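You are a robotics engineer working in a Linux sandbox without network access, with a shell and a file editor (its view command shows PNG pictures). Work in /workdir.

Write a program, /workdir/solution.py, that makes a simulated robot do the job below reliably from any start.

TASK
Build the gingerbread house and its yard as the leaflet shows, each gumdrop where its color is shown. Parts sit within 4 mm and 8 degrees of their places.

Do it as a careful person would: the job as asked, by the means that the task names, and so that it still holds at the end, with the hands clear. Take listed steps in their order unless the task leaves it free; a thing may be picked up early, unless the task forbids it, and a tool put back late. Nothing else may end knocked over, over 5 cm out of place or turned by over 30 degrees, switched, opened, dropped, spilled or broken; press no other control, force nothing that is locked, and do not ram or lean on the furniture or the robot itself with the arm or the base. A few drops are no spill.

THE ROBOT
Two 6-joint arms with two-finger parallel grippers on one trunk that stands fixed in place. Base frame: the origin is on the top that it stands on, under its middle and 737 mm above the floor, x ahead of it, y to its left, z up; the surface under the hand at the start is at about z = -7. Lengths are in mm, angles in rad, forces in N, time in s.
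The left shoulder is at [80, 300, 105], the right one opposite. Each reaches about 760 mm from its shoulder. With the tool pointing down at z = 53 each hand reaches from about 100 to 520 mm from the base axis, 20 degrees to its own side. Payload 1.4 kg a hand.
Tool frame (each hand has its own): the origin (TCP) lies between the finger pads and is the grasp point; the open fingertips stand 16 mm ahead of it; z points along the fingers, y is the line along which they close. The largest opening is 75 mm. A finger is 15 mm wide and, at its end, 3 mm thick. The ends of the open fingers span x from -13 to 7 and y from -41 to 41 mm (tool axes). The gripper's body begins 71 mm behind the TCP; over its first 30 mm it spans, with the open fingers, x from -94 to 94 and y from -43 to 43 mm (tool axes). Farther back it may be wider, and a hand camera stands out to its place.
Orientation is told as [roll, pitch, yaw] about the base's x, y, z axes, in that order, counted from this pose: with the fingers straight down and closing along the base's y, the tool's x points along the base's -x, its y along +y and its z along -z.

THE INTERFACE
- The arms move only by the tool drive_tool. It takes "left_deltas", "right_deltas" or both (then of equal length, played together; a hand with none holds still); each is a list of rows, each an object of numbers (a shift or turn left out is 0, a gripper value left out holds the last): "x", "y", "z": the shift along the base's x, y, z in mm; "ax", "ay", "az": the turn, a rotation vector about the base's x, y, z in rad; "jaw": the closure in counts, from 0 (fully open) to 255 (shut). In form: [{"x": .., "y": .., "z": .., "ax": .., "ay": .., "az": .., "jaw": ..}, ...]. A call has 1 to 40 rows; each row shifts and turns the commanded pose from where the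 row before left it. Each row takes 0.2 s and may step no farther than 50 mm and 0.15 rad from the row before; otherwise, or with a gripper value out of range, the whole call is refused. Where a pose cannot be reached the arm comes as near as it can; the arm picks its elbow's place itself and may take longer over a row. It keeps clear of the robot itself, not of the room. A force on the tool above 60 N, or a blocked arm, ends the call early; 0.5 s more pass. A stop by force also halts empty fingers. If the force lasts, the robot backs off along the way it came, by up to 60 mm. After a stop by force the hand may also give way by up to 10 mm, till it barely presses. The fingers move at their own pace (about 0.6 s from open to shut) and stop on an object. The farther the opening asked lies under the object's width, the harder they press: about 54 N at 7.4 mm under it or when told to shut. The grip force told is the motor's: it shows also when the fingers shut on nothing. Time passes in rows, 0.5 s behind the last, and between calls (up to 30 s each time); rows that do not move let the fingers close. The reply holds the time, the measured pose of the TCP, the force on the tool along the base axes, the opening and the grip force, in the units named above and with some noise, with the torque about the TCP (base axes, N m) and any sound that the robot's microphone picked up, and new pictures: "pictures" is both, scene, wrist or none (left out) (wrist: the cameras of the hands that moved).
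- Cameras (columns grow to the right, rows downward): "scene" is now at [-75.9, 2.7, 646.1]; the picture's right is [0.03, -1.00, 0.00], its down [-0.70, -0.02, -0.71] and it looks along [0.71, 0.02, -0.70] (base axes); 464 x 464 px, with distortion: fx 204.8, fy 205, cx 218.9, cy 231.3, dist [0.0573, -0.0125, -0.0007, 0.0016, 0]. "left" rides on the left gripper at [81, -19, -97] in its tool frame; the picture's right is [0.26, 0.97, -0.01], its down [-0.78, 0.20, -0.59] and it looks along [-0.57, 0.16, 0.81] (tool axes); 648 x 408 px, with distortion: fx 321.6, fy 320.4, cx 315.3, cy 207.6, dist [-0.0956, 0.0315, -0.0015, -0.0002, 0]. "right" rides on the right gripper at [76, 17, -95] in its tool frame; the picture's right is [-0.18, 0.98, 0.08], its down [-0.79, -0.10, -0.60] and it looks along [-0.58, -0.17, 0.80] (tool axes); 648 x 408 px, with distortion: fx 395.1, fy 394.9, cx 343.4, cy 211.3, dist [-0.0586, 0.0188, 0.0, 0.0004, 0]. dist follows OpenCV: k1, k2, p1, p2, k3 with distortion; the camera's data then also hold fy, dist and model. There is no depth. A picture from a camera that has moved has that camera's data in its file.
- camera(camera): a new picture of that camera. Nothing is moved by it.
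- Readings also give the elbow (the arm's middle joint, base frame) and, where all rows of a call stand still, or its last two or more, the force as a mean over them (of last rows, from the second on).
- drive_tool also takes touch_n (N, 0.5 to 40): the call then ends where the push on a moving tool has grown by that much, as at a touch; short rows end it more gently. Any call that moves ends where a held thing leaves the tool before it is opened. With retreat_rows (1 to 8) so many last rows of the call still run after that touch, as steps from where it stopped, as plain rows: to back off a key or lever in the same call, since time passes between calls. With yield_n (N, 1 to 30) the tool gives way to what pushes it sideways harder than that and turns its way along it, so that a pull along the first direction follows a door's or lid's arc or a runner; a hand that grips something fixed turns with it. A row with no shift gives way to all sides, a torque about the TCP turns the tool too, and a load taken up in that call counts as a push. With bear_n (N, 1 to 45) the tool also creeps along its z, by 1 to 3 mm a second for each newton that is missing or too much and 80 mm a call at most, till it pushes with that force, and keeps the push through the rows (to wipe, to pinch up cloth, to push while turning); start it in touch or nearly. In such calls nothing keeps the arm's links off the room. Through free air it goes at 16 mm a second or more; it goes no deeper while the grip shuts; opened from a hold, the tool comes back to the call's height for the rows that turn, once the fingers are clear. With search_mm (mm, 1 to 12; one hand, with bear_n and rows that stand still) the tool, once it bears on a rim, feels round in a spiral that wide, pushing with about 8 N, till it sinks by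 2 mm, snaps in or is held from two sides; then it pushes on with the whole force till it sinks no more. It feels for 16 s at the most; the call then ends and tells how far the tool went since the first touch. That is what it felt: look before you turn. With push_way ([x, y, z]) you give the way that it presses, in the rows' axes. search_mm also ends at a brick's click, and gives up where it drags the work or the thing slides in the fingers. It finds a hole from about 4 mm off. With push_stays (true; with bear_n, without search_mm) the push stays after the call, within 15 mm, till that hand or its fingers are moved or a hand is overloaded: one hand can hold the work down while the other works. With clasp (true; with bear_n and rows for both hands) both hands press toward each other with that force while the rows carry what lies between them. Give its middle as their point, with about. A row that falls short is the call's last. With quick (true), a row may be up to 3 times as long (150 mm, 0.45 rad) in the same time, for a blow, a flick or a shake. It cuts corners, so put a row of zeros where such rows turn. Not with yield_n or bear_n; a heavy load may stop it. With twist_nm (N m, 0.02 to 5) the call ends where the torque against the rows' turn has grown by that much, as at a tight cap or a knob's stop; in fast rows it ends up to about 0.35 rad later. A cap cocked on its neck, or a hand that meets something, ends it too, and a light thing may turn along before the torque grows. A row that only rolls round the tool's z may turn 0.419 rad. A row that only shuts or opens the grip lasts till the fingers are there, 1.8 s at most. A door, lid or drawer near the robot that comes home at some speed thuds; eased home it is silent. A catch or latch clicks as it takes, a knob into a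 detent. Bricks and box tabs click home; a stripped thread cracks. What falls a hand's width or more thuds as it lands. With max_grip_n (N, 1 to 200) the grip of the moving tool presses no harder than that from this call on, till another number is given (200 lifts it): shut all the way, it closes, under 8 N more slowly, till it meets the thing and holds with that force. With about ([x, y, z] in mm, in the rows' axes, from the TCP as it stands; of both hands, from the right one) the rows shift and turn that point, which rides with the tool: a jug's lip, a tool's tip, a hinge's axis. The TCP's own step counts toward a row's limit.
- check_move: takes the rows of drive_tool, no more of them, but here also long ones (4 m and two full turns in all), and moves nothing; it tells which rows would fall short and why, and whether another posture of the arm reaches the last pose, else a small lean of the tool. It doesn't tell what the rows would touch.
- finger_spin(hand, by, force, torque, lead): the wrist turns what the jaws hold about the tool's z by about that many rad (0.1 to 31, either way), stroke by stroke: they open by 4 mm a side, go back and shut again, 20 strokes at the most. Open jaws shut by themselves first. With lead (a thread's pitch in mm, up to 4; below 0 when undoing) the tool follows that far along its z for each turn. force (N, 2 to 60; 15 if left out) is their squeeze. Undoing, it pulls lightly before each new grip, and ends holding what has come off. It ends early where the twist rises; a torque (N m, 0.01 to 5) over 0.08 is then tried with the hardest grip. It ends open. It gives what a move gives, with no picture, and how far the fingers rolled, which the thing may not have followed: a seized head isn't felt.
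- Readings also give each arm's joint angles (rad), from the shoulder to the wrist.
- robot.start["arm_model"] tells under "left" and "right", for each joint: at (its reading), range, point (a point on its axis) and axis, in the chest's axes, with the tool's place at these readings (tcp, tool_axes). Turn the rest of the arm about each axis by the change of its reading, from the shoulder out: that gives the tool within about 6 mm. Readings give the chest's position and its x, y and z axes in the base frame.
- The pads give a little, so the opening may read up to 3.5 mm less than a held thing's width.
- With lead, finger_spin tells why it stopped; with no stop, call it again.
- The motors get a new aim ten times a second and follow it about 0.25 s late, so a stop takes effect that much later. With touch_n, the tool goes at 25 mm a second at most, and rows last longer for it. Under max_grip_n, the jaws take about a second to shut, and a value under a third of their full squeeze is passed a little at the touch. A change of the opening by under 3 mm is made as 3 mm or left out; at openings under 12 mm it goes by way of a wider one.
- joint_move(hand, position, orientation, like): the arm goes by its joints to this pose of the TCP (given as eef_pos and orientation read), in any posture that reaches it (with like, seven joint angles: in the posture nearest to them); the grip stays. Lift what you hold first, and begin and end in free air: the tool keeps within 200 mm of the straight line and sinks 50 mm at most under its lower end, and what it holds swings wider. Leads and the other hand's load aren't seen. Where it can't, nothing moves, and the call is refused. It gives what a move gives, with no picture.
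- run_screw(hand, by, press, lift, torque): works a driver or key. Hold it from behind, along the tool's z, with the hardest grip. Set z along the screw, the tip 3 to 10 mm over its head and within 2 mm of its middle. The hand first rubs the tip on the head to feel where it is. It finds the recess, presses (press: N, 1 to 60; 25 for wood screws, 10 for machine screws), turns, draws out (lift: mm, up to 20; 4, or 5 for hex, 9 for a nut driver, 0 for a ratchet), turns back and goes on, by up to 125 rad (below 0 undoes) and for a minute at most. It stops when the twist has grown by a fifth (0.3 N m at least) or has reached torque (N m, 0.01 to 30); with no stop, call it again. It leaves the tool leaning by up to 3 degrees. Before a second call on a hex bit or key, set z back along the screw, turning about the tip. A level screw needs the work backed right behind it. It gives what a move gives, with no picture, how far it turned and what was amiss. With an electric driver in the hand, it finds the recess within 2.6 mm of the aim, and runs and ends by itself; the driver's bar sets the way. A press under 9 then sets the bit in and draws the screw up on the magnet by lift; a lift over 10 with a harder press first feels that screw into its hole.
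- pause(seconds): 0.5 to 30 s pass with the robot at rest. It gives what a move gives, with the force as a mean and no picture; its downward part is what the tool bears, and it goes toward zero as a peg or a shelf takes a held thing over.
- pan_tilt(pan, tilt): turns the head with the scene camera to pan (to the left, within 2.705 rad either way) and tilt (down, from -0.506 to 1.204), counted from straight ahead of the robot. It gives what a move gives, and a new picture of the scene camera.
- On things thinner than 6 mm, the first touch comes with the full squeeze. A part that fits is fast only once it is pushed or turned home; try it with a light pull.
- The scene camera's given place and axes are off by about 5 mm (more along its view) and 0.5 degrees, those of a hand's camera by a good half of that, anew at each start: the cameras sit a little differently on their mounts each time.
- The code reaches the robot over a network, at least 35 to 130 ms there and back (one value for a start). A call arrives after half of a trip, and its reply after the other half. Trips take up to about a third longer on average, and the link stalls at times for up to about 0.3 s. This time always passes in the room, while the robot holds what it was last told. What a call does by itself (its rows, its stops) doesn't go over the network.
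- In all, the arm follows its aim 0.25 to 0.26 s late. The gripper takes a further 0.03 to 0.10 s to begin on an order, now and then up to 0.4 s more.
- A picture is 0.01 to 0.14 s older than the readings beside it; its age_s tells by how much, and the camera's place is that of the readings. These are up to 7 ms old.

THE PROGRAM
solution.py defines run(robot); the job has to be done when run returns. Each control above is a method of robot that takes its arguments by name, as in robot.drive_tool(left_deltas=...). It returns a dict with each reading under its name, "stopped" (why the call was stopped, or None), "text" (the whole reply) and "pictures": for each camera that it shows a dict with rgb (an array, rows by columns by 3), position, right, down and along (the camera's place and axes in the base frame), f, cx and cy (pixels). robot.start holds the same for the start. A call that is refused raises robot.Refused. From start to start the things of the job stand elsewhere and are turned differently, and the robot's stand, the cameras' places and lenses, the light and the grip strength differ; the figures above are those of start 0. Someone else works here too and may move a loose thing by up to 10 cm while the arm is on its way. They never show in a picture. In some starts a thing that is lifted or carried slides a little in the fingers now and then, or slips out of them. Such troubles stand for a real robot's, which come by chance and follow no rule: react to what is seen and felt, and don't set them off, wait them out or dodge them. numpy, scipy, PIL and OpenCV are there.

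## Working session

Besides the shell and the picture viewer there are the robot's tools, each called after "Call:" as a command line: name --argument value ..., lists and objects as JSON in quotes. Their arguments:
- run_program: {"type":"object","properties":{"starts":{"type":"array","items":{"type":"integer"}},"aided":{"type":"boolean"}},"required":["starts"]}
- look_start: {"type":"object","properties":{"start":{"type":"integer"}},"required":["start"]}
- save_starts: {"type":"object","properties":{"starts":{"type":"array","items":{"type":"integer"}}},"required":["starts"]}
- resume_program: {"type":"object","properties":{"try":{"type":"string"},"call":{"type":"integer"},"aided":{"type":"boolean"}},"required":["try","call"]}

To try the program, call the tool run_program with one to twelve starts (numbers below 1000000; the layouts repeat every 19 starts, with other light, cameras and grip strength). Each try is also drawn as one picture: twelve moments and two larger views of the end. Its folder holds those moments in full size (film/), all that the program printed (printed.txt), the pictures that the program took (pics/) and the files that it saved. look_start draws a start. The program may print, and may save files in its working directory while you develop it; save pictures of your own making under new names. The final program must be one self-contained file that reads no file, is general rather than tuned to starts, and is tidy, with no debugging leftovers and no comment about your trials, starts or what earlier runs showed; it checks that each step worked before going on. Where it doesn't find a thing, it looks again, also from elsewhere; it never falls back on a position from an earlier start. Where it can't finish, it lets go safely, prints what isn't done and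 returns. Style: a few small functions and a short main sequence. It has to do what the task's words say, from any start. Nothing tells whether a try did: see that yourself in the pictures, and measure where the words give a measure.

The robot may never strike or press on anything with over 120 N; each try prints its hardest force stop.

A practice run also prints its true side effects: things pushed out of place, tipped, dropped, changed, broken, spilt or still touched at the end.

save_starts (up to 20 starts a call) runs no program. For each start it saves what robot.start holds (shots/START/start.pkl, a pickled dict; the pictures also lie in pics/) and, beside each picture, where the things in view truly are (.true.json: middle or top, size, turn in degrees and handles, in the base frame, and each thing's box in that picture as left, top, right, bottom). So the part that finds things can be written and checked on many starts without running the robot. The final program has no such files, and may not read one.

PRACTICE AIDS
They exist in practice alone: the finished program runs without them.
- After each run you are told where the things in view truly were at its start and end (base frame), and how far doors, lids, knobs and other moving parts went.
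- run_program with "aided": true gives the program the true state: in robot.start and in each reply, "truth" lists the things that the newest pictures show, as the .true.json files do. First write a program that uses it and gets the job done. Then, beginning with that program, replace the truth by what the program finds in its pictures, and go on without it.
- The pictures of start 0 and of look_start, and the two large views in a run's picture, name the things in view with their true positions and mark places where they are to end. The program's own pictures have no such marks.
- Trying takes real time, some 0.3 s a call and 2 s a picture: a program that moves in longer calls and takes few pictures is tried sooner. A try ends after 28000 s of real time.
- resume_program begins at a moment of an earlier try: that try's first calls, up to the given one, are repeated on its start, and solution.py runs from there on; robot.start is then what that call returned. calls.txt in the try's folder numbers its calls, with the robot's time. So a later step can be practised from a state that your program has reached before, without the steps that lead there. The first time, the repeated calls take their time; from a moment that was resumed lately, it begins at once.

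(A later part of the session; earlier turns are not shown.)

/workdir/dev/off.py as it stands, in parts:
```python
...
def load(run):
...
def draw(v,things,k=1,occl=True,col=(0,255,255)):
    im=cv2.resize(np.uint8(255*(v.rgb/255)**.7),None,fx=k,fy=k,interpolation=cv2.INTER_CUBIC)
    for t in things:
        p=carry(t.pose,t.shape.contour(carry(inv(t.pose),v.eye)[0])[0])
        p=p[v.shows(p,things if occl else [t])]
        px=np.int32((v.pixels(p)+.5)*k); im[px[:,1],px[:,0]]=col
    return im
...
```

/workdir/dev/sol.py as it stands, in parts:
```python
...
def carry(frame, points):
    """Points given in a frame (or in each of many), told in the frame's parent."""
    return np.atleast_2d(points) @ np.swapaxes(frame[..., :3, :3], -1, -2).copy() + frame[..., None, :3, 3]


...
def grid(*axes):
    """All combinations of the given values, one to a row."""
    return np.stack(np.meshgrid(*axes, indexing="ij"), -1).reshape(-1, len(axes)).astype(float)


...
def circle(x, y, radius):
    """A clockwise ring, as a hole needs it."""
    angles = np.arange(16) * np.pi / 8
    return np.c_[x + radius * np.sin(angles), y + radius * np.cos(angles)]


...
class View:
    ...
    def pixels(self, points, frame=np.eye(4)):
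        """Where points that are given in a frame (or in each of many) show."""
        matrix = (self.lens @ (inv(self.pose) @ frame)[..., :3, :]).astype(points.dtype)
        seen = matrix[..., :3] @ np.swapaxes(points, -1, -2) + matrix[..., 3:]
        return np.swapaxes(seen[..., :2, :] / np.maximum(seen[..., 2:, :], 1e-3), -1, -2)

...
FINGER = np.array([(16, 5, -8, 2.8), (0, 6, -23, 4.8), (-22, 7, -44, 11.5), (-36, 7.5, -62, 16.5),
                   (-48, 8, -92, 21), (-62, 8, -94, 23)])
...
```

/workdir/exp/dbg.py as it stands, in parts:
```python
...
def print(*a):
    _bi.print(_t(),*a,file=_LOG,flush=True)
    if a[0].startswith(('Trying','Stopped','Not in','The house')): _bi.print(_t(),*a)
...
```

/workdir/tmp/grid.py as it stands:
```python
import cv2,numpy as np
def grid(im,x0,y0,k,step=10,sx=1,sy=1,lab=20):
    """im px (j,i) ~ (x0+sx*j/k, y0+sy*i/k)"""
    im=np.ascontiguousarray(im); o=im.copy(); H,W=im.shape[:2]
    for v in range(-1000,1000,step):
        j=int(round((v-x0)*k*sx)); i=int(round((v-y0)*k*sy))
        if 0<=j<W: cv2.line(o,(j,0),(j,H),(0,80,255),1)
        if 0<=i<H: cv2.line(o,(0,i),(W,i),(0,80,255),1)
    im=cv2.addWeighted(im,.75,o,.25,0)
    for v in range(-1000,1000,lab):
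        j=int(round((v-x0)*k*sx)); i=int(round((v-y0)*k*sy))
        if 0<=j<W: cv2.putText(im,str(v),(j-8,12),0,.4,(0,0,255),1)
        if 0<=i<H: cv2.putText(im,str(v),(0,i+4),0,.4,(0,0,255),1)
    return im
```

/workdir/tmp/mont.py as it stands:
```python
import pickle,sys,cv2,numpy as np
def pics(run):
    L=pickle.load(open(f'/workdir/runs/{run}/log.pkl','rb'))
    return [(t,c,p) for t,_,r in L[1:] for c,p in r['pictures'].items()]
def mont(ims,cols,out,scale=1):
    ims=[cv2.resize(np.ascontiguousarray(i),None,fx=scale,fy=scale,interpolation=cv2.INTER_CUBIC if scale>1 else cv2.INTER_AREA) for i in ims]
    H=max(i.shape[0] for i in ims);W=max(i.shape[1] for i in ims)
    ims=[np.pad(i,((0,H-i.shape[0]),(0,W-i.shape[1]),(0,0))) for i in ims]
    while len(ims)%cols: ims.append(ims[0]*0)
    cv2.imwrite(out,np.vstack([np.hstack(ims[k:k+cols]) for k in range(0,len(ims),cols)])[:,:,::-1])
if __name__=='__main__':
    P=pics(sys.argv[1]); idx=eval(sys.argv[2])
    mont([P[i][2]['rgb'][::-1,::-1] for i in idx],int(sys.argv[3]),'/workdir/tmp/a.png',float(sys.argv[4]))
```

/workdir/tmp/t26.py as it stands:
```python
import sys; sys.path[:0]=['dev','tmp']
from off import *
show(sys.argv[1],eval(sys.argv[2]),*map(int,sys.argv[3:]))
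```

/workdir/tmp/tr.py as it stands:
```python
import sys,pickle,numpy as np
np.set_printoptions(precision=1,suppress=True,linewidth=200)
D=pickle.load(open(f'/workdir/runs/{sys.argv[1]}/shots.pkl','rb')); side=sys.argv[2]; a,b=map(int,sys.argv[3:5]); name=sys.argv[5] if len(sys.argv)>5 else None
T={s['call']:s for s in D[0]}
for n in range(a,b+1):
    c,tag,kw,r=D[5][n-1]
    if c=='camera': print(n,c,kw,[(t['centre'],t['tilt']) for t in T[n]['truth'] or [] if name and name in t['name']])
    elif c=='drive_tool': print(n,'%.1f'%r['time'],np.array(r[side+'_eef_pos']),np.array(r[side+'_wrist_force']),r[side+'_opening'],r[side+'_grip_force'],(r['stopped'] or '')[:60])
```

```bash
cd /workdir && export OMP_NUM_THREADS=1; cat > tmp/t48.py <<'E'
import sys; sys.path[:0]=['dev','tmp']
from off import *
rows=[]
for run in sys.argv[1:]:
    B,S,V=load(run); out=[]
    for side in ('left','right'):
        i=[i for i,s in enumerate(S) if s['side']==side and s['tag'].startswith(('inspect','take')) and 15<s['opening']<32][-3]
        v=V(i); a=v.arm; k=5; im=draw(v,[],k); T=a.tool
        for sd in (1,-1):
            for (z0,r0,f0,t0),(z1,r1,f1,t1) in zip(FINGER[:2],FINGER[1:3]):
                for x0,x1 in ((r0,r1),(f0,f1)):
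                    for th in (0,1):
                        P=np.linspace((x0,sd*(a.opening/2+th*t0),z0),(x1,sd*(a.opening/2+th*t1),z1),25); px=np.int32((v.pixels(carry(T,P*a.per_mm))+.5)*k); im[px[:,1].clip(0,len(im)-1),px[:,0]]=(0,255,255)
            for p in grid((5,-8),sd*(a.opening/2+np.array([0,2.8])),[16]): cv2.circle(im,tuple(np.int32((v.pixels(carry(T,p[None]*a.per_mm))[0]+.5)*k).tolist()),2,(255,0,0),-1)
        c=v.pixels(carry(T,np.array([[-8,0,10.]])))[0]; out.append(cv2.getRectSubPix(im,(640,300),tuple(map(float,c*k))))
    rows.append(np.hstack(out)); print(run,[a.own[6:9] for a in B.arms])
cv2.imwrite('tmp/a.png',np.vstack(rows)[...,::-1])
E
python3 tmp/t48.py 031_start{43,53,50,6}
```

```text
031_start43 [array([ 0.75, -0.9 ,  2.62]), array([-0.82, -2.74,  1.59])]
031_start53 [array([-1.88,  0.16, -2.53]), array([-1.81,  2.62,  0.73])]
031_start50 [array([-2.51, -0.81, -1.36]), array([1.72, 0.92, 3.81])]
031_start6 [array([-1.11, -0.02, -2.24]), array([-1.41, -1.66,  0.51])]
```

View /workdir/tmp/a.png

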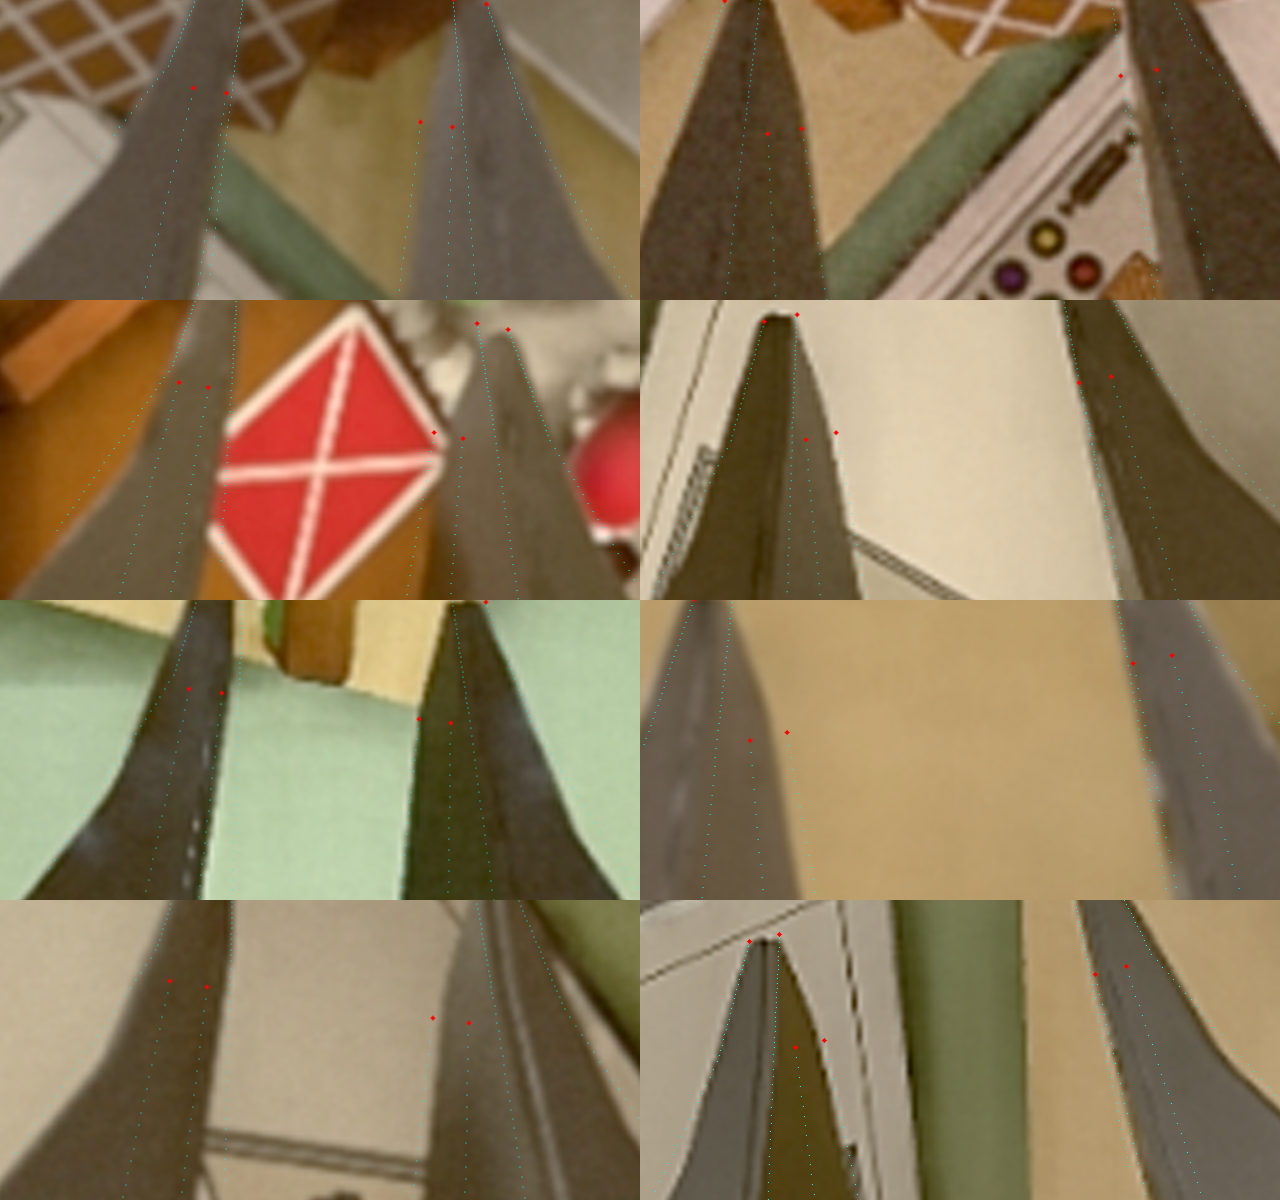

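```bash
cd /workdir && export OMP_NUM_THREADS=1; cat > tmp/t49.py <<'E'
import sys,glob,pickle,numpy as np
for run in sorted(sum((glob.glob(f'runs/{p}*') for p in sys.argv[1:]),[])):
    D=pickle.load(open(run+'/shots.pkl','rb')); TR=D[5]; F=[]; out=[]
    for n,(c,tag,kw,r) in enumerate(TR):
        if c!='drive_tool' or not tag.startswith('take') or TR[n-1][0]!='drive_tool': continue
        p=TR[n-1][3]
        for s in ('left','right'):
            if p[s+'_opening']-r[s+'_opening']>8.6 and TR[n-3][1]==tag and TR[n-2][0]=='drive_tool': F.append(p[s+'_wrist_force'][2])
            if r['stopped'] and p[s+'_opening']-r[s+'_opening']>2: out.append((n+1,tag,p[s+'_opening'],r[s+'_opening'],r[s+'_grip_force']))
    A=np.array([r[s+'_wrist_force'] for c,tag,kw,r in TR if c=='drive_tool' and tag.startswith(('insp','surv')) for s in ('left','right')])
    print(run[5:],'free sd',A.std(0).round(1),'max z',abs(A[:,2]).max(),'at grip',np.sort(F)[[0,-3,-2,-1]],out)
E
python3 tmp/t49.py 028 03; python3 tmp/tr.py 031_start53 left 1194 1212 red | grep camera; python3 tmp/t26.py 031_start53 "[1183,1196,1197,1211]" 3 60 4; ls exp
```

```text
028_start39 free sd [0.6 0.6 0.7] max z 2.6 at grip [-1.5  0.7  0.8  1. ] []
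028_start45 free sd [0.7 0.6 0.7] max z 2.7 at grip [-1.2  0.6  0.9  0.9] []
028_start48 free sd [0.6 0.6 0.6] max z 2.5 at grip [-1.1  0.3  0.3  0.9] []
028_start50 free sd [0.6 0.6 0.6] max z 1.9 at grip [-0.8  0.7  0.7  0.8] []
030_start22 free sd [0.7 0.6 0.6] max z 1.9 at grip [-0.6  0.8  1.5  1.5] [(682, 'take red gumdrop', 25.7, 15.1, 2.3), (766, 'take green gumdrop', 22.1, 15.5, 2.6), (808, 'take green gumdrop', 25.5, 15.0, 2.3), (853, 'take yellow gumdrop', 19.4, 14.8, 3.0)]
030_start43 free sd [0.8 0.6 0.7] max z 2.2 at grip [-0.9  0.5  0.5  0.7] []
030_start48 free sd [0.7 0.6 0.6] max z 1.9 at grip [-0.7  0.7  0.9  1. ] []
030_start50 free sd [0.6 0.6 0.6] max z 2.3 at grip [-0.1  0.4  1.2  1.7] []
031_start43 free sd [0.8 0.5 0.6] max z 1.3 at grip [-0.7  0.5  0.5  0.5] []
031_start50 free sd [0.7 0.6 0.6] max z 1.9 at grip [-0.5  0.7  0.8  1.1] []
031_start53 free sd [0.7 0.6 0.6] max z 2.1 at grip [-0.6  0.7  5.5  7.7] [(316, 'take roof', 29.2, 16.6, 49.8), (1147, 'take red gumdrop', 19.2, 14.6, 2.2), (1188, 'take red gumdrop', 25.2, 14.4, 1.7), (1190, 'take red gumdrop', 18.4, 12.4, 4.7), (1273, 'take yellow gumdrop', 25.6, 14.4, 0.1), (1354, 'take yellow gumdrop', 14.4, 9.6, 3.3), (1417, 'take yellow gumdrop', 21.4, 14.8, 1.9), (1634, 'take purple gumdrop', 19.0, 14.4, 2.7)]
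031_start6 free sd [0.6 0.5 0.5] max z 1.2 at grip [-0.5  0.8  1.   1.2] [(749, 'take red gumdrop', 25.2, 14.6, 2.4)]
1198 camera {'camera': 'left'} [([242.0, 7.0, 48.0], 0)]
1199 camera {'camera': 'right'} [([242.0, 7.0, 48.0], 0)]
1202 camera {'camera': 'left'} [([243.0, 7.0, 31.0], 0)]
1203 camera {'camera': 'right'} [([243.0, 7.0, 31.0], 0)]
1210 camera {'camera': 'left'} [([243.0, 7.0, 23.0], 0)]
1211 camera {'camera': 'right'} [([243.0, 7.0, 23.0], 0)]
common.py
dbg.py
e1.py
e10.py
e11.py
e2.py
e3.py
e4.py
e5.py
e6.py
e7.py
e8.py
e9.py
log.py
rec.py
```

View /workdir/tmp/a.png

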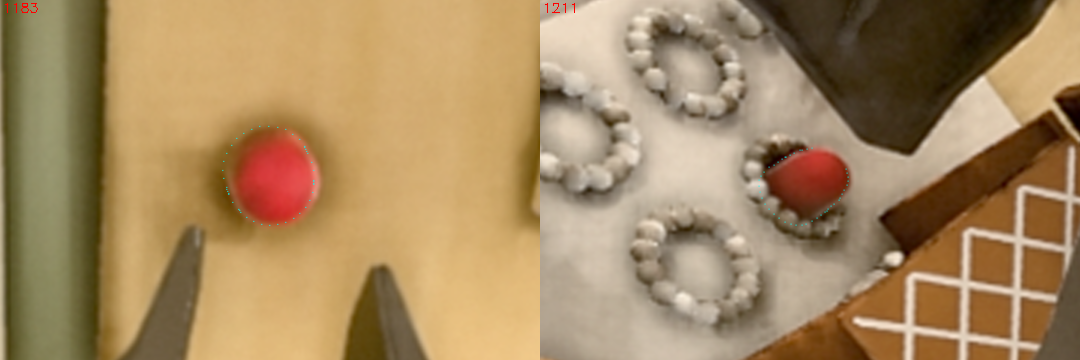

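```bash
cd /workdir && wc -l src/* && cat src/50_arm* src/80_handle*
```

```text
   27 src/00_head.py
  140 src/10_geom.py
  222 src/15_shape.py
  101 src/20_view.py
   85 src/30_cake.py
   64 src/35_kit.py
   87 src/40_fit.py
  140 src/45_find.py
  260 src/50_arm.py
  119 src/60_bench.py
  188 src/65_survey.py
  140 src/70_plan.py
   15 src/75_goals.py
  140 src/80_handle.py
   94 src/90_main.py
 1822 total
# ---------------------------------------------------------------- an arm

# Cross-sections of a finger in the tool's frame: z, the two ends in x, and the thickness.
FINGER = np.array([(16, 5, -8, 2.8), (0, 6, -23, 4.8), (-22, 7, -44, 11.5), (-36, 7.5, -62, 16.5),
                   (-48, 8, -92, 21), (-62, 8, -94, 23)])
PALM = grid((4, -94), (-42, 42), (-63, -100))
PARKED = np.array([0.15, -0.3, -0.05, -0.3, 0, 0])
MOST_TRIM = np.repeat((9, 0.06), 3)


def finger_balls():
    """Balls (x, y, z, radius) that fill a finger whose pad lies at y = 0."""
    balls, z = [], 14.4
    while z > -62:
        rear, front, thickness = (np.interp(-z, -FINGER[:, 0], column) for column in FINGER.T[1:])
        radius = thickness / 2
        count = int((rear - front - thickness) / (radius + 2)) + 2
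        balls += [(x, radius, z, radius) for x in np.linspace(rear - radius, front + radius, count)]
        z -= radius + 2.5
    return np.array(balls)


FINGER_BALLS = finger_balls()
LINK_BALLS = {1: grid([0], [0], np.arange(0, 265, 44), [42]),
              2: np.linspace((20, 0, 60, 44), (245, 0, 60, 44), 6),
              3: np.array([(0, 0, -37, 48), (0, 0, -74, 48), (50, 0, -70, 52)]),
              6: np.r_[grid((-14, -34, -56, -76), (-26, -9, 9, 26), [-80], [21]), grid([-44], [0], (-112, -140), [34])]}


def gap_to_itself(centres, radii):
    """The least gap between the balls of an arm's hand and those of its upper arm."""
    return (norm(centres[..., 16:38, None, :] - centres[..., None, :7, :], axis=-1) - radii[16:38, None] - radii[:7]).min((-1, -2))


class Arm:
    """One arm: its calibration against the cake board, its readings and its moves."""

    def __init__(self, robot, side, cake_pose):
        self.robot, self.side, self.reply = robot, side, robot.start
        self.parked = PARKED * (1 if side == "left" else (-1, 1, 1, 1, 1, 1))
        self.shoulder = pose(robot.start["chest position"] + robot.start["arm_model"][side]["point"][0] * (X + Y))
        self.aim = self.tool_reading()
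        self.joints = self.meant = self.joints_read(self.aim)
        self.play, self.trimmed = 0.0, np.zeros(6)
        self.given_mount = inv(self.aim) @ View(robot.start["pictures"][side]).reading
        self.given_base = inv(cake_pose @ turned(Y, 0.017))
        self.sightings, self.failed = [], []
        self.held, self.grip, self.width = None, np.eye(4), 0.0
        self.cast, self.backdrop = np.zeros(3), None
        self.adopt(np.zeros(7), np.zeros(18))

    def adopt(self, shared, own):
        """Take over the errors that both arms share (cake pose, scale) and its own (base, camera, joints)."""
        self.shared, self.own, self.per_mm, self.offsets = shared, own, 1 / (1 + shared[6]), own[12:]
        self.base = pose(shared[:3], shared[3:6]) @ self.given_base @ pose(own[:3], own[3:6]) @ self.shoulder
        self.mount = sized(self.given_mount @ pose(own[6:9], own[9:12]), self.per_mm)

    def tool_reading(self):
        turn = Rotation.from_euler("xyz", self.reply[self.side + "_orientation"]).as_rotvec()
        return pose(self.reply[self.side + "_eef_pos"], turn) @ FINGERS_DOWN

    def joints_read(self, reading):
        return joint_angles(inv(self.shoulder) @ reading)[0]

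    def frames(self, joints):
        """Where the joints and the tool truly are at these readings."""
        return sized(self.base @ link_frames(joints + self.offsets + sag(joints)), self.per_mm)

    def reach(self, tools):
        """About which readings put the tool at these poses, and the margin to the arm's limits there."""
        joints, margin = joint_angles(inv(self.base) @ sized(tools, 1 / self.per_mm))
        joints = joints - self.offsets
        limits = np.minimum(joints - JOINT_RANGE[0], JOINT_RANGE[1] - joints).min(-1)
        return joints, np.minimum(np.minimum(margin + 0.1, limits), joints[..., 2] + 1.1)

    def reluctance(self, joints):
        """A cost for postures that are like those in which something has just gone wrong."""
        return sum(2 * np.exp(-((joints - each) ** 2).sum(-1) / 0.4) for each in self.failed)

    def joints_for(self, tools):
        joints = self.reach(tools)[0]
        return joints - sag(joints)

    def balls(self, joints, opening):
        """Centres and radii of balls that fill the arm."""
        frames = self.frames(joints)
        camera = np.linspace((*(self.mount[:3, 3] - 14 * self.mount[:3, 2]) / self.per_mm, 25), (0, 0, -115, 10), 4)
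        groups = [(frames[..., link, :, :], balls) for link, balls in (*LINK_BALLS.items(), (6, camera))]
        for side in (1, -1):
            pad = frames[..., 6, :, :] @ pose(np.multiply.outer(side * self.per_mm * opening / 2, Y))
            groups.append((pad, FINGER_BALLS * (1, side, 1, 1)))
        return (np.concatenate([carry(frame, balls[:, :3] * self.per_mm) for frame, balls in groups], -2),
                np.concatenate([balls[:, 3] * self.per_mm for _, balls in groups]))

    def body(self, joints):
        """Balls that fill the arm and what it holds."""
        centres, radii = self.balls(joints, self.opening)
        if self.held:
            load = carry(self.frames(joints)[..., 6, :, :] @ self.grip, self.held.shape.skin[:150, :3])
            return np.concatenate([centres, load], -2), np.pad(radii, (0, load.shape[-2]), constant_values=2)
        return centres, radii

    def as_thing(self, joints, swell=1.0):
        centres, radii = self.balls(joints, self.opening)
        return Thing(Balls(centres, swell * radii))

    def hulls(self):
        """Corners of convex bodies that make up the hand and the forearm as they stand now."""
        frames = self.frames(self.true_joints)
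        for side in (1, -1):
            sections = [grid(ends, side * (self.opening / 2 + np.array([0, thick])), [z]) for z, *ends, thick in FINGER]
            yield from (carry(frames[6], np.r_[pair] * self.per_mm) for pair in zip(sections, sections[1:]))
        yield carry(frames[6], PALM * self.per_mm)
        for link, balls in LINK_BALLS.items():
            yield from (carry(frames[link], ball[:3] + ball[3] * unit(grid(*[(-1, 0, 1)] * 3))) for ball in balls if ball[3] > 30)

    @property
    def true_joints(self):
        return self.joints - self.play * np.eye(6)[0]

    @property
    def tool(self):
        return self.frames(self.true_joints)[6]

    @property
    def opening(self):
        return self.reply[self.side + "_opening"]

    @property
    def grip_force(self):
        return self.reply[self.side + "_grip_force"]

    def note(self, reading):
        joints = self.joints_read(reading)
        self.play = np.clip(self.play + joints[0] - self.joints[0], -SHOULDER_PLAY, SHOULDER_PLAY)
        self.joints = joints
        if self.held:
            self.held.pose = self.tool @ self.grip

    def add_sighting(self, view, information):
        doubt = inv(information / 2 + 1e-6 * np.eye(6)) + np.diag([0.3] * 3 + [0.001] * 3) ** 2
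        self.sightings.append((view.joints, view.pose, np.linalg.cholesky(inv(doubt)).T))

    def misfits(self):
        """By how many standard deviations the calibration misses each measured camera pose."""
        if not self.sightings:
            return np.zeros(0)
        joints, measured, roots = map(np.array, zip(*self.sightings))
        return np.einsum("nij,nj->ni", roots, twist(inv(measured) @ self.frames(joints)[:, 6] @ self.mount)).ravel()

    def picture(self):
        view = View(self.robot.camera(camera=self.side)["pictures"][self.side])
        self.note(view.reading @ inv(self.given_mount))
        view.arm, view.joints, view.pose = self, self.true_joints, self.tool @ self.mount
        view.cast, view.backdrop = self.cast, self.backdrop
        return view

    def send(self, rows, **options):
        """Play rows of drive_tool; False if the arm was stopped or fell short."""
        for first in range(0, len(rows), 40):
            self.reply = self.robot.drive_tool(**{self.side + "_deltas": rows[first:first + 40]}, **options)
            self.note(self.tool_reading())
            stopped = self.reply["stopped"] or "out of reach" in self.reply["text"] or "short by" in self.reply["text"]
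            if stopped:
                self.aim, self.trimmed = self.tool_reading(), np.zeros(6)
            if self.held and (self.grip_force < 0.4 or "left the tool" in self.reply["text"]):
                part, self.held = self.held, None
                raise Trouble(f"the {part.shape.name} slipped out of the fingers")
            if stopped:
                return False
        return True

    def rows_for(self, path):
        """Rows that take the joints through a path, leading each by as much as its friction holds it back."""
        lead, leads = np.zeros(6), []
        for change in np.diff(np.r_[[self.true_joints], path], axis=0):
            lead = (lead + 3 * change).clip(-FRICTION_LAG, FRICTION_LAG)
            leads.append(lead)
        aims = np.r_[[self.aim], self.shoulder @ link_frames(path + leads)[:, 6]]
        return [dict(zip(("x", "y", "z", "ax", "ay", "az"), map(float, step))) for step in step_between(aims[:-1], aims[1:])], aims[-1]

    def follow(self, path):
        rows, self.aim = self.rows_for(path)
        self.meant = path[-1]
        return self.send(rows + [{}])

    def trim(self, share):
        """Make up in later moves for a share of what the arm now lies off the place that was meant."""
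        meant, reached = self.shoulder @ link_frames(np.array([self.meant, self.true_joints]))[:, 6]
        trimmed = (self.trimmed + share * step_between(meant, reached)).clip(-MOST_TRIM, MOST_TRIM)
        self.aim, self.trimmed = stepped(self.aim, trimmed - self.trimmed), trimmed

    def swing_through(self, stops, pace=1.0):
        """Go through these readings along straight lines in joint space, easing in and out of each."""
        path = [self.joints]
        for stop in stops:
            tools = link_frames(np.linspace(path[-1], stop, 13))[:, 6]
            steps = step_between(tools[:-1], tools[1:]) * 12
            rows = int(max(norm(steps[:, :3], axis=1).max() / 29, norm(steps[:, 3:], axis=1).max() / 0.09) / pace) + 2
            path.extend(path[-1] + np.outer(0.5 - 0.5 * np.cos(np.pi * np.arange(1, rows + 1) / rows), stop - path[-1]))
        return self.follow(np.array(path[1:]))

    def slide_to(self, tool, stride=8.0):
        """Take the tool to a pose along a straight line."""
        start = self.tool
        step = step_between(start, tool)
        rows = int(max(norm(step[:3]) / stride, norm(step[3:]) / 0.06)) + 1
        return self.follow(self.joints_for(stepped(start, np.linspace(0, step, rows + 1)[1:])))

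    def settle(self, tool, tolerance=0.7):
        """Slide to a pose, and make up for the joints' softness till the readings agree with it."""
        for _ in range(5):
            stopped = not self.slide_to(tool)
            miss = norm(step_between(self.tool, tool) * (1, 1, 0.8, 30, 30, 30))
            if stopped or miss > 8:
                raise Trouble(f"the {self.side} hand doesn't get to its place")
            self.trim(0.3 if miss < 1.5 else 0.6)
            if miss < tolerance:
                break

    def set_jaws(self, opening):
        self.send([{"jaw": float(np.clip(255 * (1 - opening / 75), 0, 255))}])

    def squeeze(self, width, force):
        """Shut the fingers a little farther each time, till they press a part of this width with about this force.

        The jaws go by whole millimetres, and would add three if they were left short of what is asked."""
        aim = width / self.per_mm - 0.7 - force / 7
        for _ in range(5):
            aim = self.opening - round(self.opening - aim)
            self.set_jaws(aim + 0.28)
            if self.grip_force >= min(force, 9):
                return self.opening * self.per_mm < width + 2.5
            self.set_jaws(max(self.opening + 4, 13))
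            aim -= 0.8
        return False


SHARED_SIGMA = np.r_[[15] * 3, 0.01, 0.01, 0.05, 0.04]
OWN_SIGMA = np.r_[10, 6, 4, [0.005] * 3, [3] * 3, [0.005] * 3, 0.015, 0.01, 0.015, [0.04] * 3]


def calibrate(arms):
    """Fit the cake's pose, the kit's scale and both arms' errors to the camera poses measured so far."""
    def misfit(errors):
        for arm, own in zip(arms, errors[7:].reshape(2, -1)):
            arm.adopt(errors[:7], own)
        return np.concatenate([arm.misfits() for arm in arms])

    errors, sigma = np.r_[arms[0].shared, arms[0].own, arms[1].own], np.r_[SHARED_SIGMA, OWN_SIGMA, OWN_SIGMA]
    for _ in range(2):
        now = misfit(errors)
        slopes = np.transpose([misfit(errors + step) - now for step in np.diag(sigma * 1e-3)]) / (sigma * 1e-3)
        wanted, weights = slopes @ errors - now, np.ones(len(now))
        for _ in range(6):
            errors = solve(slopes, wanted, weights, sigma)[0]
            weights = (1 / (1 + ((slopes @ errors - wanted).reshape(-1, 6) ** 2).mean(1) / 3)).repeat(6)
    return np.sqrt((misfit(errors).reshape(-1, 6) ** 2).mean(1))


# ---------------------------------------------------------------- taking and putting

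def take(bench, part, leg):
    """Grip a part as the leg tells, and lift it."""
    arm = leg.arm
    bench.park(bench.other(arm))
    arm.set_jaws(leg.opening)
    bench.travel(arm, arm.joints_for(backed_off(arm, part.pose @ leg.hold)))
    arm.settle(backed_off(arm, part.pose @ leg.hold) @ pose(4 * Z), 1.5)
    view = bench.picture(arm)
    view.slack = 0.5
    found = Search(part.shape, [view], bench.others(part)).judge(part.pose, (1.5, 1.5, 0.4, 0.003, 0.003, 0.02))
    if not found.likely or norm(found.middle - part.middle) > 5:
        raise Trouble(f"the {part.shape.name} isn't where it was")
    part.pose = found.pose
    try:
        for short, tolerance in ((18, 3), (10, 3), (3, 1.5), (0, 0.7)):
            arm.settle(part.pose @ leg.hold @ pose(-short * Z), tolerance)
        if not arm.squeeze(leg.width, HOLDS[part.shape].force):
            raise Trouble(f"the fingers missed the {part.shape.name}")
        arm.held, arm.grip, arm.width = part, inv(leg.hold), leg.width
        arm.settle(sized(leg.lifts[0], 0.5) @ part.pose @ leg.hold, 8)
    except Trouble:
        let_go(arm, leg.opening)
        raise
    arm.slide_to(leg.lifts[0] @ found.pose @ leg.hold, 6)


def let_go(arm, opening):
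    arm.held = None
    arm.set_jaws(opening)
    arm.slide_to(backed_off(arm, arm.tool), 6)


def close_search(bench, part, watchers):
    return Search(part.shape, [located(bench, bench.picture(arm)) for arm in watchers], bench.others(part))


def refit_grip(search, tool, frame, flat):
    """The best fit for a held part, which may have slid or turned between the pads."""
    def unpinched(frames):
        return barred(search.shape.distance(carry(inv(frames) @ tool, PADS[:, :3])).min(-1) > 1)

    def demerit(fit):
        change = norm(twist(inv(pads) @ fit.pose @ inv(frame) @ pads) * np.repeat((0.005, 0.6), 3))
        return unpinched(fit.pose) + change - fit.fit.quality - 0.3 * max(fit.match, 0)

    pads, askew = tool @ pose(9 * Z), 0.002 if flat else 0.03
    down = np.outer((0, 4, 8), -tool[2, :3] * (1, 0, 1))
    slips = pose(RANDOM.normal(0, (6, 0, 6), (1500, 3)), RANDOM.normal(0, 0.25 * Y, (1500, 3)) * RANDOM.integers(2, size=(1500, 1)))
    frames = pads @ np.r_[pose(down), slips] @ inv(pads) @ frame
    rated = frames[np.argsort(unpinched(frames) - search.rate(frames, 300)[0])[:4]]
    return min((search.judge(start, (3, 1.5, 3, askew, 0.04, askew), pads) for start in [*frames[:3], *rated]), key=demerit)


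def measure_grip(bench, arm, watchers):
    """Correct the pose of the held part, which gives a little in the grip, if the cameras can make it out."""
    give = inv(arm.grip) @ np.diag([1, np.clip(arm.opening * arm.per_mm / arm.width, 0.92, 1), 1, 1]) @ arm.grip
    found = refit_grip(close_search(bench, arm.held, watchers), arm.tool, arm.held.pose @ give, arm.width < 8)
    if found.likely:
        arm.held.pose = found.pose @ inv(give)
        arm.grip = inv(arm.tool) @ arm.held.pose


def post_watcher(bench, arm, end):
    """Bring the other hand's camera to where it sees the part go to its end; gives the arms that can see it."""
    watcher, part = bench.other(arm), Thing(arm.held.shape, pose(15 * Z) @ end)
    tool = end @ inv(arm.grip)
    postures = np.r_[[arm.joints], arm.joints_for(np.array([tool, backed_off(arm, tool)]))]
    own_way = unit(part.middle - (tool @ arm.mount)[:3, 3])
    dislike = (hiddenness(part, bench.others(arm.held) + [arm.as_thing(joints) for joints in postures[:2]])
               + 2 * (WAYS @ own_way) ** 2 + 2 * abs(WAYS[:, 2] + 0.65))
    for swell in (1.4, 1.9):
        with suppress(Trouble):
            with bench.avoiding([arm.as_thing(joints, swell) for joints in postures]):
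                joints = bench.viewpoint(watcher, part.middle, 170 + 1.3 * norm(part.shape.high - part.shape.middle), dislike)
            bench.travel(watcher, joints)
            if "other arm" not in arm.robot.check_move(**{arm.side + "_deltas": arm.rows_for(postures)[0]})["text"]:
                return [arm, watcher]
    bench.park(watcher)
    return [arm]


def lower(arm, end):
    """Lower the held part to its end, and wiggle it where it catches; True if it got there."""
    def height():
        return arm.held.pose[2, 3] - end[2, 3]

    seat, wiggles, slack = end @ inv(arm.grip), [1.0, 2.0], 7 if ground(end[:3, 3]) < 0 else 2.8
    for _ in range(25):
        aim = max(height() - 4, -1.5)
        arm.slide_to(pose(aim * Z) @ seat, 3)
        if height() < 0.3 or aim + 1.5 < height() < slack:
            return True
        if height() < aim + 1.5:
            arm.trim(0.2)
        elif height() > aim + 2.8:
            if not wiggles:
                break
            angles = np.linspace(0, 2 * np.pi, 9)
            arm.follow(arm.joints_for(pose(table(wiggles.pop(0) * np.c_[np.cos(angles), np.sin(angles)], aim)) @ seat))
    return False


def put(bench, arm, end, lift, opening):
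    """Set the held part down at a pose, under the eyes of both cameras; True if it is then seen there."""
    part = arm.held
    hover = pose((HOLDS[part.shape].entry + 3) * Z) @ end
    bench.park(bench.other(arm))
    bench.travel(arm, arm.joints_for(lift @ end @ inv(arm.grip)))
    watchers = post_watcher(bench, arm, end)
    for _ in range(8):
        measure_grip(bench, arm, watchers)
        aligned = norm(step_between(part.pose, hover)[:3]) < 1.5
        arm.settle(hover @ inv(arm.grip))
        if aligned:
            if lower(arm, end):
                break
            arm.settle(hover @ inv(arm.grip))
    else:
        raise Trouble(f"the {part.shape.name} doesn't go into its place")
    let_go(arm, opening)
    found = close_search(bench, part, watchers).judge(part.pose, SETTLED)
    part.pose = found.pose
    return found.likely


def set_aside(bench, arm):
    """Set the held part down on a free spot, just as it is held."""
    part = arm.held
    bench.park(bench.other(arm))
    stance = pose(-part.middle * (X + Y) - carry(part.pose, part.shape.edges[:, :3]).min(0) * Z) @ part.pose
    for stage in stages(bench, part) @ stance:
        joints, margins = arm.reach(pose(np.outer((4, 30), Z)) @ stage @ inv(arm.grip))
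        if margins.min() > 0.1 and bench.gaps(arm, joints).min() > 0:
            bench.travel(arm, joints[1])
            lower(arm, stage)
            return let_go(arm, arm.opening + 10)
```

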